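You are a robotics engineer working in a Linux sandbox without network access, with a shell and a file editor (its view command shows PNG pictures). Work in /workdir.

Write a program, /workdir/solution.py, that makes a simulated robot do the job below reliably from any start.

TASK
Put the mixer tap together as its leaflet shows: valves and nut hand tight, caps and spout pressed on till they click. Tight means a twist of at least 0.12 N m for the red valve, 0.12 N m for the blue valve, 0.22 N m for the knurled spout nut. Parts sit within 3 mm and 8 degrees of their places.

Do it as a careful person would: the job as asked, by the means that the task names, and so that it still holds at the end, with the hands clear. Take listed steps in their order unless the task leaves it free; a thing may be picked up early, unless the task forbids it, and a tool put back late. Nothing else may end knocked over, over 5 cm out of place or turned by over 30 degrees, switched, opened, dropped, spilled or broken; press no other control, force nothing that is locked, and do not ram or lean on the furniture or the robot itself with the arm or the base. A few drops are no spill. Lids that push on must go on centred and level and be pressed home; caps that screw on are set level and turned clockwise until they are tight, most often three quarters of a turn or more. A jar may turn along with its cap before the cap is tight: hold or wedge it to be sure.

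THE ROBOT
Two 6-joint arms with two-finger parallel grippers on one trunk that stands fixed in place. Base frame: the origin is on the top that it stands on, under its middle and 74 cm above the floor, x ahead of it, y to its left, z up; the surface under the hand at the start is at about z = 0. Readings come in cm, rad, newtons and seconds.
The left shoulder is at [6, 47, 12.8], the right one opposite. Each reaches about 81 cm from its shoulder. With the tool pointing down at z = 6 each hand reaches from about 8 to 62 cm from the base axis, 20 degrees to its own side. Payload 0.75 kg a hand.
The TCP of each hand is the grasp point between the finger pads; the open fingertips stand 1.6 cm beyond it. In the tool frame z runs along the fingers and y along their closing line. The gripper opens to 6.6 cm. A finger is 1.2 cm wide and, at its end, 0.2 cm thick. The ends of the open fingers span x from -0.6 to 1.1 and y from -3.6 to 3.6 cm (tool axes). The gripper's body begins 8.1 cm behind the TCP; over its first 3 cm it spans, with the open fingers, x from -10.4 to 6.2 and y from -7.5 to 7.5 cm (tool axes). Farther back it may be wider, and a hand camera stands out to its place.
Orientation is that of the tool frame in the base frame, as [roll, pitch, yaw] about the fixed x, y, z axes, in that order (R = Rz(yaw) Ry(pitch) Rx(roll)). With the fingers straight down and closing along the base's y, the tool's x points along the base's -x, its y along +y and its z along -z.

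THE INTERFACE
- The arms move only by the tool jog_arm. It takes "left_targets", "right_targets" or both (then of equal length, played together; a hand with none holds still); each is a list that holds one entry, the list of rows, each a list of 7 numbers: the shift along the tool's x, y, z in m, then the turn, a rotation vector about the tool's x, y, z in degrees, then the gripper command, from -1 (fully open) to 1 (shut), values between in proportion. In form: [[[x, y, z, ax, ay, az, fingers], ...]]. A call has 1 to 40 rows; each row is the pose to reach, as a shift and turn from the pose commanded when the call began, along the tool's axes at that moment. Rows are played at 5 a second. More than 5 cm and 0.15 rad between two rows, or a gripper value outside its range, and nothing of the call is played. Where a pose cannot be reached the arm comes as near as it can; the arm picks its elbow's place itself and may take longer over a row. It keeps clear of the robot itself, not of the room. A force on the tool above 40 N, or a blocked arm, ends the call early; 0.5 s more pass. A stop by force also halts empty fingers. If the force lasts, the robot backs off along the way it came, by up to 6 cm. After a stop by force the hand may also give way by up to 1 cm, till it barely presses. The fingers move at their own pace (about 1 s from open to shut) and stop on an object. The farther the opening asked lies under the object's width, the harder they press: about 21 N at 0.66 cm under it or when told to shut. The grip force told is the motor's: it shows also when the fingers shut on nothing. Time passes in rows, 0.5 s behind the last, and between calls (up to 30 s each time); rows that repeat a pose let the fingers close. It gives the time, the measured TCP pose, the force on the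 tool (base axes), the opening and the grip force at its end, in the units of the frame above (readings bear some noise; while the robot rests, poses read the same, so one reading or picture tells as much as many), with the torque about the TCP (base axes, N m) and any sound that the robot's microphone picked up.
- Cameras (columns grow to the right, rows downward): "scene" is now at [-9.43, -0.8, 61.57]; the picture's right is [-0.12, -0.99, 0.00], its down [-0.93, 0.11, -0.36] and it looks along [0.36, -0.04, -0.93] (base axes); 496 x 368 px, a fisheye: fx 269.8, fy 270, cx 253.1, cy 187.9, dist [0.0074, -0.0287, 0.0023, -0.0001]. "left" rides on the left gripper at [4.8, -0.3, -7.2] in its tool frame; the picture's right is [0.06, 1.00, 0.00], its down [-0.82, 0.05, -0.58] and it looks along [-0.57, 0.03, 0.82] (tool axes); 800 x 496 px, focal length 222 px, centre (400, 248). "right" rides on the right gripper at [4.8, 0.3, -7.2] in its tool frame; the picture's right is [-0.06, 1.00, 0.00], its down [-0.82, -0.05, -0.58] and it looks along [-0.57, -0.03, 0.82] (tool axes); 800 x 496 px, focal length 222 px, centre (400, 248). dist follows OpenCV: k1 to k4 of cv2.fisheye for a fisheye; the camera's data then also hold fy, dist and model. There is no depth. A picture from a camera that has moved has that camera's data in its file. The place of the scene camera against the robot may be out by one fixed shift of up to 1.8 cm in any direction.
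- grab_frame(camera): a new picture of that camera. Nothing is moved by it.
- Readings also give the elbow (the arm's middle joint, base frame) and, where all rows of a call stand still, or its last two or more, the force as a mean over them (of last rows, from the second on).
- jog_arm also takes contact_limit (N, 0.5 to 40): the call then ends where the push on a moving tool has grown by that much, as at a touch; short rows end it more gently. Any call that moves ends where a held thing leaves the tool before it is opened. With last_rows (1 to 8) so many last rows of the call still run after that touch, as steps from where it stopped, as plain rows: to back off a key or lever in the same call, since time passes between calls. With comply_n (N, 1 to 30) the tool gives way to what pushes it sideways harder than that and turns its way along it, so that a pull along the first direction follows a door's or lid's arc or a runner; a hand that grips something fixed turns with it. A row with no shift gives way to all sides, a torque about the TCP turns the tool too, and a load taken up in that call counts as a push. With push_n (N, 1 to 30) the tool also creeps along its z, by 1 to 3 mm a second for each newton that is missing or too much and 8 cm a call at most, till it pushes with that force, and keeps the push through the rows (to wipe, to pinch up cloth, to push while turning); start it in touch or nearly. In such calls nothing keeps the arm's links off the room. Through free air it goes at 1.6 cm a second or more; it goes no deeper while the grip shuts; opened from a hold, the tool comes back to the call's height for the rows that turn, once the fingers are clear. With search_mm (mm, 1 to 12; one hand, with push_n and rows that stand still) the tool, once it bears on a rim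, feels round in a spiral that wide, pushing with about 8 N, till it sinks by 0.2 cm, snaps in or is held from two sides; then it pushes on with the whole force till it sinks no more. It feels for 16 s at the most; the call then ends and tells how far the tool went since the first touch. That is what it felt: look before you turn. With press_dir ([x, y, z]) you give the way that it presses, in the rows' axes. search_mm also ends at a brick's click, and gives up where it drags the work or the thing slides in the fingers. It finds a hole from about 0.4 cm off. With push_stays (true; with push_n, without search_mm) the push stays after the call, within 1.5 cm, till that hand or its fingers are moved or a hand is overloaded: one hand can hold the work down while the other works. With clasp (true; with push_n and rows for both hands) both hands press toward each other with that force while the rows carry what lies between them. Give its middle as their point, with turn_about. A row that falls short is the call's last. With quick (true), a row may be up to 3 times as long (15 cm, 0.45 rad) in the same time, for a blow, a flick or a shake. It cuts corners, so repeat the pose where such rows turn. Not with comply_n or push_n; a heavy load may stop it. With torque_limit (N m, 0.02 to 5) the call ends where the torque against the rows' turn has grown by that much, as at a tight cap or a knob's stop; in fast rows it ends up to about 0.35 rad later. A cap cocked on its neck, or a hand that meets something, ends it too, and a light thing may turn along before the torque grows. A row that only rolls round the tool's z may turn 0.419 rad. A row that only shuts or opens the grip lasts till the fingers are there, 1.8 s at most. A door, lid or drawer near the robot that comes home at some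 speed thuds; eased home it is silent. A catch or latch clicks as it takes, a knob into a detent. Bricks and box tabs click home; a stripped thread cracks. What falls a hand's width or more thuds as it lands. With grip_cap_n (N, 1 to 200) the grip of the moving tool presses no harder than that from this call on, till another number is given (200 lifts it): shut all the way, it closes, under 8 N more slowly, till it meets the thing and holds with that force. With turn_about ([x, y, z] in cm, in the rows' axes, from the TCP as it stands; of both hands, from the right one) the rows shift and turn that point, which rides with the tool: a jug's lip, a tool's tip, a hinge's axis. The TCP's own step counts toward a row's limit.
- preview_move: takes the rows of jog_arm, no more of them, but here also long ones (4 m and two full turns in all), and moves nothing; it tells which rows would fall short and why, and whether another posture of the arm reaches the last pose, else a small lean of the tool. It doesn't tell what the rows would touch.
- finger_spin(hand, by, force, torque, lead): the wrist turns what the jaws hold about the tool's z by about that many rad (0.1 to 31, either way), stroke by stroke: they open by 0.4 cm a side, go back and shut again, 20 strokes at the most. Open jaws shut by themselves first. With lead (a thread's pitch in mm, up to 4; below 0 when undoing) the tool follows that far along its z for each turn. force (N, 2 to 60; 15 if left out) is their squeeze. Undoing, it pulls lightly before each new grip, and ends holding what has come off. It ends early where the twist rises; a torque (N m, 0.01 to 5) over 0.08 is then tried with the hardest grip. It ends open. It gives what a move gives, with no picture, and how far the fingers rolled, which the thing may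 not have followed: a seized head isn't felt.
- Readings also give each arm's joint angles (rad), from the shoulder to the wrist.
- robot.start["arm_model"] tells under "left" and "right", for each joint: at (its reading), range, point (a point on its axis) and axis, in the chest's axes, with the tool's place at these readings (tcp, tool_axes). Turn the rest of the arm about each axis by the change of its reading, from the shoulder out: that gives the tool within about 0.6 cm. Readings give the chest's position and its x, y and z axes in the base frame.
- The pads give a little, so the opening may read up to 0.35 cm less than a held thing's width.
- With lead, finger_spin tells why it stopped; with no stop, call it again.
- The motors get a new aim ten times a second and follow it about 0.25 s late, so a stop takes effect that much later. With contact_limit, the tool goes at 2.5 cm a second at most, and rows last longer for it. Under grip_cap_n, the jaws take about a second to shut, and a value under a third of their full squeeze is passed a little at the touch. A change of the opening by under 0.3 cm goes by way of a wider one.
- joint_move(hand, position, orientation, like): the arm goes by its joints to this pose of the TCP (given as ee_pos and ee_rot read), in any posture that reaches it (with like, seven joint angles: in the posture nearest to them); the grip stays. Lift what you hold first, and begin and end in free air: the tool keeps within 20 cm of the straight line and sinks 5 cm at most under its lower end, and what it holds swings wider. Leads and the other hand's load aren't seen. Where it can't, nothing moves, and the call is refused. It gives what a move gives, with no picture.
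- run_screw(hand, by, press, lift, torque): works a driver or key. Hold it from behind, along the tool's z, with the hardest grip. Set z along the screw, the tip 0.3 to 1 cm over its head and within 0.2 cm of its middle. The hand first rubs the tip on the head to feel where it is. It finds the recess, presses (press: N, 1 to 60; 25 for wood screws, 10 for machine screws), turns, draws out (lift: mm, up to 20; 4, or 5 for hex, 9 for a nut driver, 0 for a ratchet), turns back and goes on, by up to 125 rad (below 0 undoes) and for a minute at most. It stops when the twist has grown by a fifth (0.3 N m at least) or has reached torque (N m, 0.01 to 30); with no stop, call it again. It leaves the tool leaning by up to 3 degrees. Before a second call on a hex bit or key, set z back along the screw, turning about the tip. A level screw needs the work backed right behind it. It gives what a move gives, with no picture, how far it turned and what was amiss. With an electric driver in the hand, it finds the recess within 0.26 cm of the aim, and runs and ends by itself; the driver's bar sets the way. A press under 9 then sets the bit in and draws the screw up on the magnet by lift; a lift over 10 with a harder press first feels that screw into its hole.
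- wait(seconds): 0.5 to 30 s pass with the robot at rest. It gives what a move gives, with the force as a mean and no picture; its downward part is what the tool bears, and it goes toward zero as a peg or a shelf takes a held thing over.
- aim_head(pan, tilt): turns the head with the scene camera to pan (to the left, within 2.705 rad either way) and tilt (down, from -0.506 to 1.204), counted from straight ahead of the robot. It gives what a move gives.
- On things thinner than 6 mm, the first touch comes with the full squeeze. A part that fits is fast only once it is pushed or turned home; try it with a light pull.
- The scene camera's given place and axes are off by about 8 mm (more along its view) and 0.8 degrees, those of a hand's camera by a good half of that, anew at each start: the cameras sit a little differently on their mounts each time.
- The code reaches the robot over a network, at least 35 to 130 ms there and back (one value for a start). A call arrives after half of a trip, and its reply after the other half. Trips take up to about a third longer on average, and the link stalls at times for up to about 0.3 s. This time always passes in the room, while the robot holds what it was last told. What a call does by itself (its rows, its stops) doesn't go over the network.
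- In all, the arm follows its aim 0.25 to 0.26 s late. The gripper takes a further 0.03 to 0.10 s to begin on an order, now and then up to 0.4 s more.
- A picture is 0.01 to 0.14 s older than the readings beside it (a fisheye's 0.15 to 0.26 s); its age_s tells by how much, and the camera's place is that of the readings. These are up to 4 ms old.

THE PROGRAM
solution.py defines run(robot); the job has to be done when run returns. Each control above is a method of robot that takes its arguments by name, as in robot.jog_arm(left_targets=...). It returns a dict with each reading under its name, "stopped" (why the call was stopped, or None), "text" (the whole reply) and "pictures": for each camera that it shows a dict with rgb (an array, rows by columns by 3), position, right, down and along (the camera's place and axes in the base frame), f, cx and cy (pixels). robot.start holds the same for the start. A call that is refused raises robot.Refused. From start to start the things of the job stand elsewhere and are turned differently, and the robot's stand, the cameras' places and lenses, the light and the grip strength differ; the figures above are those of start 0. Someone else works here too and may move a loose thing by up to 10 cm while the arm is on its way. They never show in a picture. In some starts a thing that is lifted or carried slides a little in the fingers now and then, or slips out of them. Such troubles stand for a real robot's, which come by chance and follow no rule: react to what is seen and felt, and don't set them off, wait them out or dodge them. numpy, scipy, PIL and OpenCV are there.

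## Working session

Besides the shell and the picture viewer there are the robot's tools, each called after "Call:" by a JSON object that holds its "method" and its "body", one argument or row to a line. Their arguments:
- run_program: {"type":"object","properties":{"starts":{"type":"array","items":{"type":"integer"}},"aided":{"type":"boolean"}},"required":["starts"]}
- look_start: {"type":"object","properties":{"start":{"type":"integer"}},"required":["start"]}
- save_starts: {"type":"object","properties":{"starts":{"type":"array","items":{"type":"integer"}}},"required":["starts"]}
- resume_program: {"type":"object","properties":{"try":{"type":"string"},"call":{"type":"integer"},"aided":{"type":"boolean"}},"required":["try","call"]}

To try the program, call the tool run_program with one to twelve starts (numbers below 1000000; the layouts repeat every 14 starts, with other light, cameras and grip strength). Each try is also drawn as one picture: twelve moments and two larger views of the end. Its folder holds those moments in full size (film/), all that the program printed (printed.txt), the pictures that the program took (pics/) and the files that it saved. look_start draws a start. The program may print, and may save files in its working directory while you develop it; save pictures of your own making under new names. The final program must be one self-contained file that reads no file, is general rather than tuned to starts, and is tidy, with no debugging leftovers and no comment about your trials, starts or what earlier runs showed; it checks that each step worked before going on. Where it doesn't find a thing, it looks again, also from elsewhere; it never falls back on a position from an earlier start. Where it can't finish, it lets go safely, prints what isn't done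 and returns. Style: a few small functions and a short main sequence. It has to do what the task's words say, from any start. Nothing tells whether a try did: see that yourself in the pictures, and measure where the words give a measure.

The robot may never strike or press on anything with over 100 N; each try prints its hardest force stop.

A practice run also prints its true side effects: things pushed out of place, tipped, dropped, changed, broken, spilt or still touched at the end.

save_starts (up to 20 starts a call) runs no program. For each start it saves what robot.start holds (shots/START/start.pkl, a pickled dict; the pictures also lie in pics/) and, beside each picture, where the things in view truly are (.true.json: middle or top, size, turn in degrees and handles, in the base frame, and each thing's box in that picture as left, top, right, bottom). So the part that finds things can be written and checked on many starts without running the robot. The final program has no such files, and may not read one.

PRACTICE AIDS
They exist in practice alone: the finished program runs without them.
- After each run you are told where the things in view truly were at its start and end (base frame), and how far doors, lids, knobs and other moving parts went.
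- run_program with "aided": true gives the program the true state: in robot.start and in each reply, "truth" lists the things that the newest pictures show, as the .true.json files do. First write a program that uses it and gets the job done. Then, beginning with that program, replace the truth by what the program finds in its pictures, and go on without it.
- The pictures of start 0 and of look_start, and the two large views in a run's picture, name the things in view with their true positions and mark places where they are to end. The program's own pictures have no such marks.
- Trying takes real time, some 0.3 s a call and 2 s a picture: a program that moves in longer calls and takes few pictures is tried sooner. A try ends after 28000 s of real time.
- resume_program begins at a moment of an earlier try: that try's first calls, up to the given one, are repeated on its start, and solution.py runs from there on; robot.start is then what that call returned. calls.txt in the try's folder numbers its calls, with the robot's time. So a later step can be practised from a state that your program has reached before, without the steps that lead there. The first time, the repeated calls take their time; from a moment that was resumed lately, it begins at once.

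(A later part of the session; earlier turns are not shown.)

```bash
cd /workdir && ls && ls src dev runs | head -100
```

```text
build.sh
dev
pics
runs
shots
solution.py
src
start0
tmp
dev:
__pycache__
an1.py
an2.py
an3.py
arm0.py
ba.py
cal1.py
cal2.py
cal3.py
cal4.py
cal5.py
core.py
data.py
exp.py
fing.py
geo0.py
harness.py
jig0.py
jig1.py
jig2.py
kin.py
meas.py
mont.py
off.py
probe.py
servo.py
sheet.py
t.py
vis.py

runs:
002_start1
003_start0
004_start0
005_start0
005_start1
005_start2
006_start0
006_start10
006_start2
006_start3
006_start4
006_start7
007_start0
008_start11
008_start13
008_start3
008_start8
009_start11
009_start13
009_start3
009_start8
010_start0
010_start1
010_start10
010_start12
010_start13
010_start2
010_start4
010_start5
010_start6
010_start7
010_start8
010_start9

src:
10_geometry.py
20_vision.py
30_models.py
40_arm.py
50_calibration.py
```

```bash
cd /workdir && cat src/10_geometry.py src/20_vision.py
```

```text
"""Puts the mixer tap together as its leaflet shows. Lengths are in cm, angles in rad."""
import itertools

import cv2
import numpy as np
from numpy.linalg import inv, norm
from scipy import ndimage
from scipy.optimize import least_squares
from scipy.spatial import ConvexHull
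from scipy.spatial.transform import Rotation


class Trouble(Exception):
    """A step that did not work."""


# ---------------------------------------------------------------- geometry

def frame(place=(0, 0, 0), turn=(0, 0, 0)):
    """The pose of a place and a rotation vector. Like the helpers below, it also takes stacks."""
    place, turn = np.broadcast_arrays(np.asarray(place, float), np.asarray(turn, float))
    pose = np.zeros(place.shape[:-1] + (4, 4))
    pose[..., :3, :3] = Rotation.from_rotvec(turn.reshape(-1, 3).copy()).as_matrix().reshape(place.shape + (3,))
    pose[..., :3, 3] = place
    pose[..., 3, 3] = 1
    return pose


def about(axis, angle):
    return frame(turn=np.multiply.outer(angle, np.eye(3)["xyz".index(axis)]))


def up(height):
    return frame((0, 0, height))


def twist(vector):
    return frame(vector[..., :3], vector[..., 3:6])


def untwist(pose):
    turn = Rotation.from_matrix(pose[..., :3, :3]).as_rotvec()
    return np.concatenate([pose[..., :3, 3], turn], -1)


def apply(pose, points):
    return np.asarray(points, float) @ np.swapaxes(pose[..., :3, :3], -1, -2) + pose[..., None, :3, 3]


def unit(vector):
    return vector / (norm(vector, axis=-1, keepdims=True) + 1e-12)


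def heading(pose):
    return np.arctan2(pose[..., 1, 0], pose[..., 0, 0])


def wrap(angle, period=2 * np.pi):
    return (angle + period / 2) % period - period / 2


def lattice(*axes):
    return np.array(list(itertools.product(*axes)), float)


def pointing(place, yaw=0.0, lean=0.0):
    """A tool pose with the fingers down; a lean turns them towards the heading `yaw`."""
    return frame(place) @ about("z", yaw) @ about("y", np.pi - lean)


# ---------------------------------------------------------------- pictures and edge models

class Picture:
    """A picture, its lens, the camera's pose, and the mask of what the fingers leave free."""

    def __init__(self, data):
        self.image = cv2.GaussianBlur(data["rgb"], (0, 0), 0.6)
        self.focal = np.array([data["f"], data.get("fy", data["f"])])
        self.centre = np.array([data["cx"], data["cy"]]) - 0.5
        self.fisheye = [*data["dist"][::-1], 1] if "dist" in data else None
        self.pose = np.eye(4)
        self.pose[:3] = np.column_stack([data[key] for key in ("right", "down", "along", "position")])
        self.pose = twist(untwist(self.pose))
        self.free = np.pad(np.ones(np.array(self.image.shape[:2]) - 6, "u1"), 3)

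    def lens(self, points):
        if self.fisheye is None:
            return points[..., :2] / np.maximum(points[..., 2:], 0.01) * self.focal + self.centre
        radius = norm(points[..., :2], axis=-1, keepdims=True) + 1e-9
        angle = np.arctan2(radius, points[..., 2:])
        bent = np.where(angle < 1.3, angle * np.polyval(self.fisheye, angle ** 2), 9)
        return points[..., :2] / radius * bent * self.focal + self.centre

    def project(self, points):
        return self.lens((points - self.pose[:3, 3]) @ self.pose[:3, :3])

    def rays(self, pixels):
        flat = (pixels - self.centre) / self.focal
        if self.fisheye is not None:
            angle = radius = norm(flat, axis=-1, keepdims=True) + 1e-9
            for _ in range(5):
                angle = radius / np.polyval(self.fisheye, angle ** 2)
            flat = flat / radius * np.tan(np.minimum(angle, 1.5))
        return unit(np.concatenate([flat, np.ones_like(flat[..., :1])], -1)) @ self.pose[:3, :3].T

    def hide(self, solids, pose, margin=4):
        for solid in solids:
            outline = cv2.convexHull(np.clip(self.project(apply(pose, solid.points)), -3e3, 3e3).round().astype("i4"))
            cv2.fillConvexPoly(self.free, outline, 0)
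            cv2.polylines(self.free, [outline], True, 0, 2 * margin)


def sample(image, pixels):
    """The image's values at pixel positions of any shape; zero outside."""
    flat = np.clip(pixels, -9, 9999).astype("f4").reshape(-1, 2)
    padded = np.pad(flat, ((0, -len(flat) % 512), (0, 0))).reshape(-1, 512, 2)
    values = cv2.remap(image, padded, None, cv2.INTER_LINEAR)
    return values.reshape(-1, *image.shape[2:])[:len(flat)].reshape(pixels.shape[:-1] + image.shape[2:])


COLOURS = dict(wood=(190, 140, 80), brass=(190, 150, 50), red=(190, 40, 35), blue=(45, 85, 175),
               green=(50, 150, 60), white=(215, 215, 210), table=(150, 155, 158),
               black=None, bore=None, chrome=None, rim=None)
MATERIALS = list(COLOURS)


def contrast(inner, outer):
    """The change of colour across an edge between two materials; NaN where it may be any."""
    pair = {inner, outer}
    if inner == outer:
        return np.zeros(3)
    if pair & {"black", "bore"}:
        return np.full(3, -1 / 3 if inner in ("black", "bore") else 1 / 3)
    if pair & {"chrome", "rim"} or pair in ({"wood", "brass"}, {"white", "table"}):
        return np.full(3, np.nan)
    first, second = np.array(COLOURS[inner], float), np.array(COLOURS[outer], float)
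    change, mean = first / first.sum() - second / second.sum(), unit(first + second)
    return 1.2 * unit(change - mean * (change @ mean))


CONTRASTS = np.array([[contrast(inner, outer) for outer in MATERIALS] for inner in MATERIALS])


class Solid:
    """A convex piece of one material."""

    def __init__(self, material, points):
        self.material = MATERIALS.index(material)
        self.points = np.asarray(points, float)
        planes = ConvexHull(self.points).equations
        self.planes = planes[np.unique(planes.round(5), axis=0, return_index=True)[1]]
        self.middle = self.points.mean(0)
        self.radius = norm(self.points - self.middle, axis=1).max()

    def moved(self, pose):
        return Solid(MATERIALS[self.material], apply(pose, self.points))


def circle(radius, z=0.0, sides=32, y=0.0):
    angles = np.arange(sides) * 2 * np.pi / sides
    return np.column_stack([radius * np.cos(angles), y + radius * np.sin(angles), np.full(sides, z)])


def lathe(material, *profile, **options):
    return Solid(material, np.vstack([circle(radius, z, **options) for radius, z in profile]))


def cylinder(material, radius, bottom, top, **options):
    return lathe(material, (radius, bottom), (radius, top), **options)


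def disc(material, radius, z, **options):
    return cylinder(material, radius, z, z + 0.01, **options)


def box(material, xs, ys, zs):
    return Solid(material, lattice(xs, ys, zs))


def first_hits(solids, eye, rays):
    """For each ray the index of the first solid that it meets, or -1."""
    depth, which = np.full(len(rays), np.inf), np.full(len(rays), -1)
    for index, solid in enumerate(solids):
        offset = solid.middle - eye
        near = np.flatnonzero(offset @ offset - (rays @ offset) ** 2 < solid.radius ** 2)
        slope = rays[near] @ solid.planes[:, :3].T + 1e-12
        reach = -(solid.planes[:, :3] @ eye + solid.planes[:, 3]) / slope
        enter, leave = np.where(slope < 0, reach, 0).max(1), np.where(slope > 0, reach, np.inf).min(1)
        hit = (enter < leave) & (enter < depth[near])
        depth[near[hit]], which[near[hit]] = enter[hit], index
    return which


def silhouette(solid, eye, step):
    """Points on the solid's outline as seen from the eye, `step` rad apart, and their tangents."""
    offsets = solid.points - eye
    ahead = -solid.planes[np.argmax(solid.planes[:, :3] @ eye + solid.planes[:, 3]), :3]
    across = unit(np.cross(ahead, (0.3, 0.5, 0.81)))
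    flat = offsets @ np.column_stack([across, np.cross(ahead, across)]) / np.maximum(offsets @ ahead, 1e-3)[:, None]
    corners = solid.points[cv2.convexHull(flat.astype("f4"), returnPoints=False)[:, 0]]
    sides = np.roll(corners, -1, 0) - corners
    along = np.r_[0, np.cumsum(norm(np.cross(sides, unit(corners - eye)), axis=1) / norm(corners + sides / 2 - eye, axis=1))]
    share, side = np.modf(np.interp(np.arange(step / 2, along[-1], step), along, np.arange(len(along))))
    side = side.astype(int)
    return corners[side] + sides[side] * share[:, None], unit(sides[side])


def visible_edges(picture, solids, pose, gap, others=(), ground="table"):
    """Points on the model's edges that the picture shows, their normals in it and their contrasts."""
    eye = (inv(pose) @ picture.pose)[:3, 3]
    outlines = [silhouette(solid, eye, gap / picture.focal[0]) for solid in solids]
    owner = np.repeat(np.arange(len(solids)), [len(points) for points, _ in outlines])
    points, tangents = map(np.vstack, zip(*outlines))
    pixels = picture.project(apply(pose, points))
    normals = unit(picture.project(apply(pose, points + 0.01 * tangents)) - pixels)[:, ::-1] * (1, -1)
    rays = picture.rays(np.vstack([pixels - 0.5 * normals, pixels + 1.2 * normals])) @ pose[:3, :3]
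    inner, outer = first_hits([*solids, *others], eye, rays).reshape(2, -1)
    materials = np.array([solid.material for solid in (*solids, *others)] + [MATERIALS.index(ground)])
    contrasts = CONTRASTS[materials[inner], materials[outer]]
    seen = (inner == owner) & (contrasts != 0).any(1) & (sample(picture.free, pixels) > 0)
    return points[seen], normals[seen], contrasts[seen]


def edge_strength(picture, pixels, normals, contrasts, reach):
    """How clear an edge there is at each pixel step along each normal."""
    line = pixels[:, None] + np.arange(-reach - 1, reach + 2)[:, None] * normals[:, None]
    aside = normals[:, None, ::-1] * (1, -1)
    colours = sample(picture.image, np.stack([line - aside, line, line + aside])).mean(0)
    change = (colours[:, :-2] - colours[:, 2:]) / (colours[:, 1:-1].mean(2, keepdims=True) / 2 + 60)
    signed = np.einsum("nkc,nc->nk", change, contrasts)
    strength = np.where(np.isnan(signed), norm(change, axis=2) / 2, np.maximum(signed, 0))
    return strength * sample(picture.free, line[:, 1:-1])


def nearest_edges(picture, pixels, normals, contrasts, reach):
    """The distance along each normal to the likeliest edge in the picture, and its weight."""
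    strength = edge_strength(picture, pixels, normals, contrasts, reach + 1)
    before, here, after = strength[:, :-2], strength[:, 1:-1], strength[:, 2:]
    steps = np.arange(-reach, reach + 1)
    weights = np.where((here > before) & (here >= after) & (here > 0.03), here / (here + 0.15), 0)
    best = np.arange(len(pixels)), (weights * np.exp(-(steps / reach) ** 2)).argmax(1)
    fraction = 0.5 * (before - after)[best] / ((before - 2 * here + after)[best] - 1e-9)
    return steps[best[1]] + np.clip(fraction, -0.5, 0.5), weights[best]


class Fit:
    """A model's pose, refined until its edges lie on those of the pictures.

    `spread` tells how far off the guess may be, as shifts along and turns about the pivot's axes.
    """

    def __init__(self, pictures, solids, guess, spread, reaches=(8, 5, 3, 2, 2), gap=3.0, pivot=None, **scene):
        pivot = guess if pivot is None else pivot
        prior, change, local = np.diag(1 / np.maximum(spread, 1e-5) ** 2), np.zeros(6), inv(pivot) @ guess
        self.pose, self.quality, self.count, self.information = guess, 0.0, 0, np.zeros((6, 6))
        for reach in reaches:
            nearby = pivot @ twist(change + np.vstack([np.zeros(6), 1e-4 * np.eye(6)])) @ local
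            rows = np.vstack([self.compare(picture, solids, nearby, reach, gap, scene) for picture in pictures])
            if len(rows) < 8:
                self.quality = 0.0
                return
            slopes, distances, weights = rows[:, :6], rows[:, 6], rows[:, 7]
            step = np.zeros(6)
            for share in (1.0, 0.6, 0.4, 0.3):
                misses = (distances - slopes @ step) / max(share * reach, 0.7)
                trust = weights / (1 + misses ** 2) ** 2 / (2 + 0.04 * reach ** 2)
                self.information = slopes.T @ (slopes * trust[:, None])
                step = np.linalg.solve(self.information + prior, slopes.T @ (trust * distances) - prior @ change)
            change = change + step
            self.pose, self.count = pivot @ twist(change) @ local, len(rows)
            self.quality = np.mean(weights * np.exp(-0.5 * (distances - slopes @ step) ** 2))

    @staticmethod
    def compare(picture, solids, nearby, reach, gap, scene):
        points, normals, contrasts = visible_edges(picture, solids, nearby[0], gap, **scene)
        if not len(points):
            return np.zeros((0, 8))
        pixels = picture.project(apply(nearby, points))
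        slopes = ((pixels[1:] - pixels[0]) * normals).sum(2).T / 1e-4
        return np.column_stack([slopes, *nearest_edges(picture, pixels[0], normals, contrasts, reach)])


def colour_masks(picture):
    logs = np.log(picture.image.astype("f4") + 12)
    red_green, green_blue = logs[..., 0] - logs[..., 1], logs[..., 1] - logs[..., 2]
    red = (red_green > 0.75) & (green_blue < 0.4)
    blue = (red_green + green_blue < -0.6) & (green_blue < -0.25)
    wood = (red_green + green_blue > 0.4) & (red_green > 0) & ~red
    dark = picture.image.max(2) < 90
    return dict(red=red, blue=blue, wood=wood, table=~(red | blue | wood), dark=dark, light=~dark)


def colour_search(picture, probes, guess, spread, pivot, seed=0):
    """The pose near the guess that puts most of the probe points on their colours."""
    masks, random, best = colour_masks(picture), np.random.default_rng(seed), np.zeros(6)
    for blur, share in ((10, 1), (6, 0.5), (4, 0.25), (2, 0.12), (1.5, 0.06)):
        changes = np.vstack([best, best + random.normal(size=(1500, 6)) * spread * share])
        poses = pivot @ twist(changes) @ inv(pivot) @ guess
        scores = -0.3 * ((changes / np.maximum(spread, 1e-9)) ** 2).sum(1)
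        for colour, points, weight in probes:
            mask = cv2.GaussianBlur(((masks[colour] - 0.3) * picture.free).astype("f4"), (0, 0), blur)
            scores += weight * sample(mask, picture.project(apply(poses, points))).sum(1)
        best = changes[scores.argmax()]
    return pivot @ twist(best) @ inv(pivot) @ guess
```

```bash
cd /workdir && cat src/30_models.py src/40_arm.py src/50_calibration.py; cat build.sh; cat dev/harness.py dev/exp.py dev/off.py; cat solution.py
```

```text
# ---------------------------------------------------------------- the shapes of things

PORT_SPACING, BOARD_TOP, BAR_TOP, SHOULDER, LIP = 9.0, 2.4, 3.33, 5.84, 6.21
PORTS = dict(left=PORT_SPACING, middle=0.0, right=-PORT_SPACING)
TIP_MIDDLE, TIP_END = 0.33, 1.6


def port(y):
    return [cylinder("brass", 1.69, BAR_TOP, SHOULDER, y=y), disc("rim", 1.69, SHOULDER, y=y),
            cylinder("brass", 1.18, SHOULDER, LIP, y=y), disc("bore", 0.93, LIP, y=y)]


JIG = [box("wood", (-5.03, 4.8), (-14.33, 14.33), (0, BOARD_TOP)),
       box("red", (-4.64, -3.36), (6.6, 11.38), (BOARD_TOP, BOARD_TOP + 0.02)),
       box("blue", (-4.64, -3.36), (-11.38, -6.6), (BOARD_TOP, BOARD_TOP + 0.02)),
       box("brass", (-1.76, 1.76), (-11.37, 11.37), (BOARD_TOP, BAR_TOP)),
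       *[solid for y in PORTS.values() for solid in port(y)]]


def fingers(width, length=3.1):
    """The two fingers in the tool's frame, from their tips back to that length."""
    tip = np.array([(0.49, 0, 0), (-0.49, 0, 0), (0.49, 0.15, 0), (-0.49, 0.15, 0)])
    slopes = np.array([(0.81, 0.34, -3.1), (-1.17, 0.34, -3.1), (0.6, 1.41, -3.1), (-1.17, 1.41, -3.1)]) / 3.1
    points = np.vstack([tip, tip + slopes * length]) + (TIP_MIDDLE, width / 2, TIP_END)
    return [Solid("black", points * (1, side, 1)) for side in (-1, 1)]


def knuckles(width):
    points = lattice((-2, 2.5), (1.6, 3.5), (-3.5, -5.5)) + (0, width / 2, 0)
    return [Solid("black", points * (1, side, 1)) for side in (-1, 1)]


# ---------------------------------------------------------------- arms

UPPER_ARM, ELBOW_BEND, FOREARM, HAND = 30.586, 0.196, 30.0, 19.975
JOINT_LIMITS = np.array([(-3.0, 3.0), (-1.7, 1.2), (0.42, 3.0), (-3.0, 3.0), (0.25, 2.15), (-2.95, 2.95)])
JOINT_AT_REST = np.array([0.3, 0.6, 0.6, 1.5, 1.5, 2.0]) / 1000
WIDEST = 6.6


def sag(joints):
    """How far gravity pulls each joint past its command."""
    return np.array([0, 8 + 21 * np.sin(joints[1] + ELBOW_BEND), 7, 0, 0, 0]) / 1000


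def friction(joints):
    """How far each joint trails its command while it moves."""
    return np.array([3, 12 + 8 * abs(np.sin(joints[1] + ELBOW_BEND)), 9, 3, 4.5, 4.5]) / 1000


class Arm:
    """One arm with its camera. Its poses are calibrated and given in the jig's frame."""

    def __init__(self, robot, name):
        self.robot, self.name = robot, name
        self.side = 1 if name == "left" else -1
        self.shoulder = np.array([6, 47 * self.side, 12.8])
        self.base, self.offsets = np.eye(4), np.zeros(6)
        self.read(robot.start)
        self.mount = inv(self.forward(self.joints)) @ Picture(robot.start["pictures"][name]).pose
        self.command, self.trend = self.joints - sag(self.joints) / 3, np.zeros(6)
        self.opening = WIDEST
        self.jig_views = []

    def forward(self, joints):
        q = np.moveaxis(joints, -1, 0)
        elbow = frame(self.shoulder) @ about("z", -self.side * q[0]) @ about("y", q[1] + ELBOW_BEND) @ up(UPPER_ARM)
        wrist = elbow @ about("y", q[2] - ELBOW_BEND) @ up(FOREARM)
        return wrist @ about("z", -self.side * q[3]) @ about("y", q[4]) @ about("z", -self.side * q[5]) @ up(HAND)

    def inverse(self, pose):
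        x, y, z = np.moveaxis(pose[..., :3, 3] - HAND * pose[..., :3, 2] - self.shoulder, -1, 0)
        swing, rise, span = np.arctan2(y, x), np.arctan2(np.hypot(x, y), z), np.sqrt(x * x + y * y + z * z)
        excess = UPPER_ARM ** 2 - FOREARM ** 2
        upper = rise - np.arccos(np.minimum((span ** 2 + excess) / (2 * UPPER_ARM * span), 1))
        lower = rise + np.arccos(np.minimum((span ** 2 - excess) / (2 * FOREARM * span), 1))
        hand = about("y", -lower) @ about("z", -swing) @ pose
        return np.stack([-self.side * swing, upper - ELBOW_BEND, lower - upper + ELBOW_BEND,
                         -self.side * np.arctan2(hand[..., 1, 2], hand[..., 0, 2]), np.arccos(hand[..., 2, 2].clip(-1, 1)),
                         -self.side * np.arctan2(hand[..., 2, 1], -hand[..., 2, 0])], -1)

    def pose_at(self, joints):
        return self.base @ self.forward(joints + self.offsets)

    def joints_for(self, pose):
        return self.inverse(inv(self.base) @ pose) - self.offsets

    def reaches(self, pose):
        joints = self.joints_for(pose)
        return ((joints > JOINT_LIMITS[:, 0]) & (joints < JOINT_LIMITS[:, 1])).all(-1)

    @property
    def pose(self):
        return self.pose_at(self.joints)

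    def read(self, reply):
        turn = Rotation.from_euler("xyz", reply[f"{self.name}_ee_rot"]).as_rotvec()
        self.joints = self.inverse(frame(reply[f"{self.name}_ee_pos"], turn))
        self.width = reply[f"{self.name}_width"]
        self.force = np.array(reply[f"{self.name}_contact_force"])
        return reply

    def route(self, start, goal, step):
        """Joint angles from one set to another, the tool going round the shoulder at an even climb."""
        ends = self.forward(np.array([start, goal]))
        places = ends[:, :3, 3] - self.shoulder
        polar = np.column_stack([np.hypot(*places.T[:2]), np.arctan2(*places.T[1::-1]), places[:, 2]])
        swing = abs(polar[1, 1] - polar[0, 1]) * polar[:, 0].max()
        turned = max(abs(goal - start)[3:].max(), norm(untwist(inv(ends[0]) @ ends[1])[3:]))
        count = int(max(np.hypot(swing, norm((polar[1] - polar[0])[::2])) / step, turned / 0.11)) + 1
        shares = np.arange(1, count + 1)[:, None] / count
        radius, angle, height = (polar[0] + shares * (polar[1] - polar[0])).T
        blend = start + shares * (goal - start)
        poses = self.forward(blend)
        poses[:, :3, 3] = np.column_stack([radius * np.cos(angle), radius * np.sin(angle), height]) + self.shoulder
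        joints = self.inverse(poses)
        fine = ((joints > JOINT_LIMITS[:, 0] - 0.1) & (joints < JOINT_LIMITS[:, 1] + 0.04)).all()
        return joints if fine else blend

    def move(self, *poses, step=3.5, opening=None, **options):
        """Goes through the poses, each command led by what the joints' sag and friction will take."""
        self.opening = self.opening if opening is None else min(opening, WIDEST)
        path = [self.joints]
        for pose in poses:
            path.extend(self.route(path[-1], self.joints_for(pose), step))
        for first in range(1, len(path), 30):
            reply = self.follow(path[first:first + 30], options)
            if reply["stopped"]:
                break
        return reply

    def aimed(self, pose, point):
        """The pose, but turned as the hand is now if that is near enough; the tool's point stays in place."""
        if norm(untwist(inv(self.pose) @ pose)[3:]) > 0.014:
            return pose
        return frame(apply(pose, [point])[0] - apply(self.pose, [point])[0]) @ self.pose

    def funnel(self, pose, point=(0, 0, 0), heights=(1.4, 0.7, 0.0), **options):
        """Comes down on the pose in stages, so that no joint has to turn back against its friction."""
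        sideways = unit(np.cross((0, 0, 1), pose[:3, 3] - apply(self.base, [self.shoulder])[0]))
        sideways *= np.sign(sideways @ (self.pose - pose)[:3, 3])
        for height in heights:
            goal = frame(sideways * 0.06 * height ** 2) @ up(height) @ pose
            reply = self.move(self.aimed(goal, point), step=1.0 if height == heights[0] else 0.4, **options)
            if reply["stopped"]:
                break
        return reply

    def follow(self, path, options):
        commands, last = [self.command], self.joints
        for joints in path:
            moving = abs(joints - last) > JOINT_AT_REST
            self.trend = np.where(moving, np.sign(joints - last), self.trend)
            command = np.where(moving, joints - sag(joints) + friction(joints) * self.trend, commands[-1])
            stride = untwist(inv(self.forward(commands[-1])) @ self.forward(command))
            rows = int(max(norm(stride[:3]) / 4.7, norm(stride[3:]) / 0.14)) + 1
            commands.extend(np.linspace(commands[-1], command, rows + 1)[1:])
            last = np.where(moving, joints, last)
        reply = self.jog(untwist(inv(self.forward(self.command)) @ self.forward(np.array(commands[1:]))), **options)
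        rest, play = self.joints - sag(self.joints), friction(self.joints)
        self.command = rest + np.where(moving, play * self.trend, np.clip(commands[-1] - rest, -play, play))
        return reply

    def jog(self, twists, **options):
        grip = 1 - 2 * self.opening / WIDEST
        rows = [[*row[:3] / 100, *np.degrees(row[3:]), grip] for row in np.array(twists, float)]
        return self.read(self.robot.jog_arm(**{f"{self.name}_targets": [np.array(rows).tolist()]}, **options))

    def grip(self, opening, **options):
        self.opening = min(opening, WIDEST)
        self.jog(np.zeros((1, 6)), **options)

    def look(self):
        picture = Picture(self.robot.grab_frame(camera=self.name)["pictures"][self.name])
        picture.arm, picture.joints, picture.width = self, self.joints, self.width
        picture.pose = self.pose @ self.mount
        picture.hide(fingers(self.width, 8) + knuckles(self.width), self.pose, margin=3)
        return picture


# ---------------------------------------------------------------- calibration

JIG_PROBES = [("red", lattice([-4], np.linspace(7, 11, 6), [BOARD_TOP]), 3),
              ("blue", lattice([-4], np.linspace(-11, -7, 6), [BOARD_TOP]), 3),
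              ("wood", lattice((-4.7, 4.4), np.linspace(-13.8, 13.8, 14), [BOARD_TOP]), 1),
              ("wood", lattice((-4, -1.3, 1.3, 4), (-13.8, 13.8), [BOARD_TOP]), 1),
              ("wood", lattice([-4], (-12, -6, 6, 12), [BOARD_TOP]), 1),
              ("table", lattice([5.6], np.linspace(-13.8, 13.8, 14), [BOARD_TOP]), 1),
              ("table", lattice([-5.7], np.linspace(-13.8, 13.8, 14), [0]), 1),
              ("table", lattice((-4, -1.3, 1.3, 4), (-15.6, 15.6), [1]), 1)]


def find_jig(picture):
    """The jig's pose in the base frame, from a picture of the scene camera."""
    masks, best = colour_masks(picture), (-np.inf, None)
    masks = {colour: cv2.GaussianBlur(mask.astype("f4"), (0, 0), 1.5) for colour, mask in masks.items()}
    for yaw in np.radians(np.arange(-45, 46, 5)):
        poses = frame(lattice(np.arange(15, 60), np.arange(-35, 36), [0])) @ about("z", yaw)
        scores = sum(weight * sample(masks[colour], picture.project(apply(poses, points))).sum(1)
                     for colour, points, weight in JIG_PROBES)
        best = max(best, (scores.max(), poses[scores.argmax()]), key=lambda entry: entry[0])
    return Fit([picture], JIG, best[1], (1, 1, 0.7, 0.015, 0.015, 0.05), (4, 3, 2, 2))


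def calibrate_mount(arm, picture):
    """Finds how the camera sits on the hand, from the open fingers in its picture."""
    picture.pose, picture.free[3:-3, 3:-3] = arm.mount, 1
    solids = fingers(picture.width)
    points, normals, _ = visible_edges(picture, solids, np.eye(4), 3)
    points, normals = points[points[:, 2] > -1.2], normals[points[:, 2] > -1.2]
    outward = 0.12 * normals @ arm.mount[:3, :2].T
    probes = [("dark", points - outward, 1), ("light", points + outward, 1)]
    guess = colour_search(picture, probes, np.eye(4), np.array([0.5, 0.5, 0.5, 0, 0, 0]), np.eye(4))
    picture.free[int(picture.project(apply(guess, [(-1.3, 0, -1.2)]))[0, 1]):] = 0
    picture.hide(knuckles(picture.width), guess)
    fit = Fit([picture], solids, guess, (0.4, 0.4, 0.4, 0.008, 0.008, 0.008))
    if fit.quality > 0.45:
        arm.mount = inv(fit.pose) @ arm.mount
    return fit.quality


def sight_jig(picture, solids):
    """Fits the jig in a hand camera's picture; a good fit also refines the arm's calibration."""
    arm = picture.arm
    tool = arm.pose_at(picture.joints)
    picture.pose = tool @ arm.mount
    spread = np.array([1.5, 1.5, 1, 0.06, 0.06, 0.06]) / (1 if len(arm.jig_views) < 3 else 3)
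    for attempt in range(4):
        guess = colour_search(picture, JIG_PROBES, np.eye(4), spread, tool, attempt) if attempt else np.eye(4)
        fit = Fit([picture], solids, guess, spread, (10, 6, 4, 3, 2, 2), gap=4, pivot=tool)
        if fit.quality > 0.42 and fit.count > 120:
            noise = inv(fit.information + 1e-3 * np.eye(6)) * 4 + np.diag([0.05] * 3 + [0.002] * 3) ** 2
            arm.jig_views.append((picture.joints, inv(fit.pose) @ tool, np.linalg.cholesky(inv(noise)).T))
            calibrate_arm(arm)
            return fit
    return None


def calibrate_arm(arm):
    """Solves for the joints' offsets and the base's pose that explain all views of the jig."""
    joints, seen, weights = map(np.array, zip(*arm.jig_views))
    spread = np.array([0.015, 0.015, 0.015, 0.05, 0.05, 0.05, 1.5, 1.5, 1, 0.003, 0.003, 0.015])

    def misses(errors):
        told = arm.first_base @ twist(errors[6:]) @ arm.forward(joints + errors[:6])
        scaled = np.einsum("nij,nj->ni", weights, untwist(inv(told) @ seen))
        return np.r_[(scaled / (1 + (scaled ** 2).sum(1, keepdims=True) / 20) ** 0.25).ravel(), errors / spread]

    errors = least_squares(misses, np.zeros(12), x_scale=spread).x
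    arm.offsets, arm.base = errors[:6], arm.first_base @ twist(errors[6:])

#!/bin/bash
cd /workdir && cat src/*.py > dev/core.py && python -c "import sys; sys.path.insert(0,'dev'); import core" && wc -l dev/core.py
"""dev only: logging proxy round the robot"""
import pickle, time, traceback, os, re, copy
import numpy as np, cv2
import core as C
cv2.setNumThreads(1)
np.set_printoptions(precision=2,suppress=True,linewidth=200)
JIG={0:(33.33,-4),6:(33.33,-4),2:(33.33,-9),7:(33.33,-9),9:(33.33,-9),10:(38.33,-14)}
START=int((re.findall(r'start(\d+)',os.getcwd()) or [0])[0]); JIGAT=np.r_[JIG.get(START%14,(38.33,-4)),0]
CALLS=[]; PICS=[]; TRUTH={}; S=dict(n=0,t=0,tag='')
class Proxy:
    def __init__(s,robot): s._r=robot; s.start=robot.start; s.Refused=robot.Refused; s.note('start',{},robot.start)
    def note(s,name,kw,r):
        S['t']=r.get('time',S['t']); S['last']=r
        for t in r.get('truth',[]): TRUTH[t['name'],tuple(t['centre'])]=t
        for c,p in r.get('pictures',{}).items(): p['file']=os.getcwd()+f"/pics/{S['n']:03d}_{c}.png"; p['truth']=r.get('truth')
        CALLS.append(dict(n=S['n'],name=name,kw=kw,tag=S['tag'],r={k:v for k,v in r.items() if k!='pictures'}))
    def __getattr__(s,name):
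        def call(**kw):
            try: r=getattr(s._r,name)(**kw)
            except s.Refused as e: print('REFUSED',name,e); raise
            S['n']+=1; s.note(name,kw,r); return r
        return call
_init=C.Picture.__init__
def init(s,data):
    _init(s,data); s.file=data.get('file'); s.tag=S['tag']; s.truth=data.get('truth'); s.data={k:v for k,v in data.items() if k!='rgb'}
C.Picture.__init__=init
_look=C.Arm.look
def look(s,*a,**k):
    p=_look(s,*a,**k); PICS.append(dict(data=p.data,tag=p.tag,hand=s.name,joints=p.joints,width=p.width,pose=p.pose,tool=s.pose,n=S['n'])); return p
C.Arm.look=look
def strip(a): return {k:v for k,v in vars(a).items() if k!='robot'}
def dump(**extra): pickle.dump(dict(calls=CALLS,pics=PICS,truth=TRUTH,**extra),open('log.pkl','wb'))
from harness import *
from core import *
rad=np.radians
def setup(robot):
    arms=[Arm(robot,h) for h in ('left','right')]
    for a in arms: a.move(pointing((25,38*a.side,28),-a.side*.4))
    robot.aim_head(pan=0,tilt=1.0)
    f=find_jig(Picture(robot.grab_frame(camera='scene')['pictures']['scene']))
    for a in arms:
        B=a.base=a.first_base=inv(frame([*f.pose[:2,3],0],[0,0,heading(f.pose)])); S['tag']='cal'
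        print('mount',calibrate_mount(a,a.look())); out=[]
        for x,y,z,yaw,lean in ((-4,18,24,-60,0),(-4,8,22,-20,0),(-7,4,15,0,5),(-3,9,14,-80,-5),(0,12,14,-130,0),(-8,12,14,-35,20),(-4,6,16,40,-5),(-3,3,12,-30,-8)):
            P=pointing((x,y*a.side,z),rad(yaw*a.side),rad(lean))
            if not a.reaches(P): P=frame((-3,3*a.side,0))@P
            if not a.reaches(P): out.append('x'); continue
            a.move(P); T=a.pose; g=sight_jig(a.look(),JIG); out.append('-' if g is None else '%.2f/%.2f'%(g.quality,norm(untwist(inv(T)@g.pose@T)[:3])))
        print(*out); a.move(up(12)@a.pose if a.reaches(up(12)@a.pose) else pointing((-10,10*a.side,24),-a.side*.8),park(a))
    return arms
def park(a): return a.base@pointing((25,38*a.side,28),-a.side*.4)
def natural(a,p): d=p-apply(a.base,[a.shoulder])[0]; return np.arctan2(d[1],d[0])
def truth(name): return [(np.array(t['centre'])-JIGAT,t) for (n,c),t in TRUTH.items() if name in n]
from data import *
import core as C, time
JIG={0:(33.33,-4),6:(33.33,-4),2:(33.33,-9),7:(33.33,-9),9:(33.33,-9),10:(38.33,-14)}
def jig_of(k): return np.r_[JIG.get(k%14,(38.33,-4)),0]
class Fake:
    def __init__(s,L): s.L=L; s.start=s.un(L[0]['r'])
    def un(s,r): return {**r,'pictures':{c:unpack(p) for c,p in r['pictures'].items()}}
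    def grab_frame(s,camera): return s.un(s.e['r'])
DEG=np.array([1,1,1,57.3,57.3,57.3])
def draw(p,solids,T,k=1,im=None,col=(0,255,0),**kw):
    im=cv2.resize(p.image,None,fx=k,fy=k,interpolation=cv2.INTER_CUBIC) if im is None else im
    X=C.visible_edges(p,solids,T,2.0/k**.5,**kw)[0]
    if len(X):
      for u,v in (p.project(C.apply(T,X))+.5)*k-.5: cv2.circle(im,(int(round(u)),int(round(v))),0,col,1)
    return im
def logpics(run,tag=None,hand=None):
    L=load(run); out=[]; files=picfiles(run,L)
    for d in L['pics']:
        if (tag is None or tag in d['tag']) and (hand is None or hand==d['hand']):
            rgb=cv2.imread(files[d['n']])[:,:,::-1].copy(); p=C.Picture({**d['data'],'rgb':rgb}); p.rgb=rgb
            for k in d:
                setattr(p,k,d[k])
            p.truth=d['data']['truth']; p.hide(C.fingers(p.width,8)+C.knuckles(p.width),p.tool,3); out.append(p)
    return out
def crop(p,X,r=50,k=4,im=None,flip=True):
    im=cv2.resize(p.rgb,None,fx=k,fy=k,interpolation=cv2.INTER_CUBIC) if im is None else im
    u,v=((p.project(np.array(X,float))+.5)*k).astype(int); z=cv2.getRectSubPix(im,(2*r*k,2*r*k),(float(u),float(v)))
    return np.ascontiguousarray(z[::-1,::-1] if flip else z)
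def picfiles(run,L):
    fs=sorted((f for f in glob.glob(f'/workdir/runs/{run}/pics/*.png') if int(os.path.basename(f).split('_')[0])>0),key=lambda f:int(os.path.basename(f).split('_')[0]))
    ns=[c['n'] for c in L['calls'] if c['name']=='grab_frame']
    return dict(zip(ns[::-1],fs[::-1]))
import sys; sys.path.insert(0,'/workdir/dev')
from exp import *
SURVEY=[(30,38,25,0,0),(42,32,24,0,12),(39,17,23,-20,15),(31,16,23,-90,0),(27,13,22,0,0),(18,15,22,-5,-5),(19,17,22,-90,0),(13,23,22,-150,0),(15,29,23,0,0),(27,30,24,80,0)]
NEAR=[(-7,4,15,0,5),(-3,9,14,-80,-5),(0,12,14,-130,0),(-8,12,14,-35,20),(-4,6,16,40,-5),(-3,3,12,-30,-8)]
def run(robot):
    robot=Proxy(robot); arms=[Arm(robot,h) for h in ('left','right')]; errs=[]
    try:
        for a in arms: a.move(pointing((25,38*a.side,28),-a.side*.4))
        robot.aim_head(pan=0,tilt=1.0); sc=Picture(robot.grab_frame(camera='scene')['pictures']['scene']); f=find_jig(sc)
        for a in arms:
            B=a.base=a.first_base=inv(frame([*f.pose[:2,3],0],[0,0,heading(f.pose)])); S['tag']='mount'
            out=['%.2f'%calibrate_mount(a,a.look())]; S['tag']='survey'
            for i,(x,y,z,yaw,lean) in enumerate(SURVEY+NEAR):
                P=pointing((x,y*a.side,z),rad(yaw*a.side),rad(lean))
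                if i<len(SURVEY): P=a.base@P
                if i==len(SURVEY): a.move(pointing((-10,10*a.side,24),-a.side*.8))
                if not a.reaches(P): P=frame((-3,3*a.side,0))@P
                if not a.reaches(P): out.append('x'); continue
                r=a.move(P); T=a.pose; g=sight_jig(a.look(),JIG); out.append(('-' if g is None else '%.0f'%(100*g.quality))+'!'*(bool(r['stopped']) or any('reach' in k for k in r)))
            print(*out); S['tag']='funnel'
            for x,y,z,yaw in ((0,9,10,-60),(-2,6,12,-20),(-1,10,11,-100),(-14,15,10,-50),(-16,26,10,-20)):
                P=pointing((x,y*a.side,z),rad(yaw*a.side))
                if not a.reaches(up(2.5)@P@frame((-2.5,0,0))): continue
                a.move(up(6)@P@frame((2,0,0)) if a.reaches(up(6)@P@frame((2,0,0))) else up(3)@P); a.move(up(2.5)@P@frame((-2.5,0,0))); a.funnel(P); e=(a.pose-P)[:3,3]; rot=untwist(a.pose@inv(P))[3:]
                a.move(a.aimed(up(-1)@P,(0,0,0)),step=.25,contact_limit=5); errs.append(np.r_[e,(a.pose-up(-1)@P)[:3,3],rot*5.73]*10)
            a.move(pointing((-10,14*a.side,24),-a.side*.8),park(a))
        print('rms',np.sqrt((np.array(errs)**2).mean(0)))
    except Exception as e: print(traceback.format_exc()[-400:])
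    finally: dump(arms=[strip(a) for a in arms],errs=errs,scene=sc.data)
```

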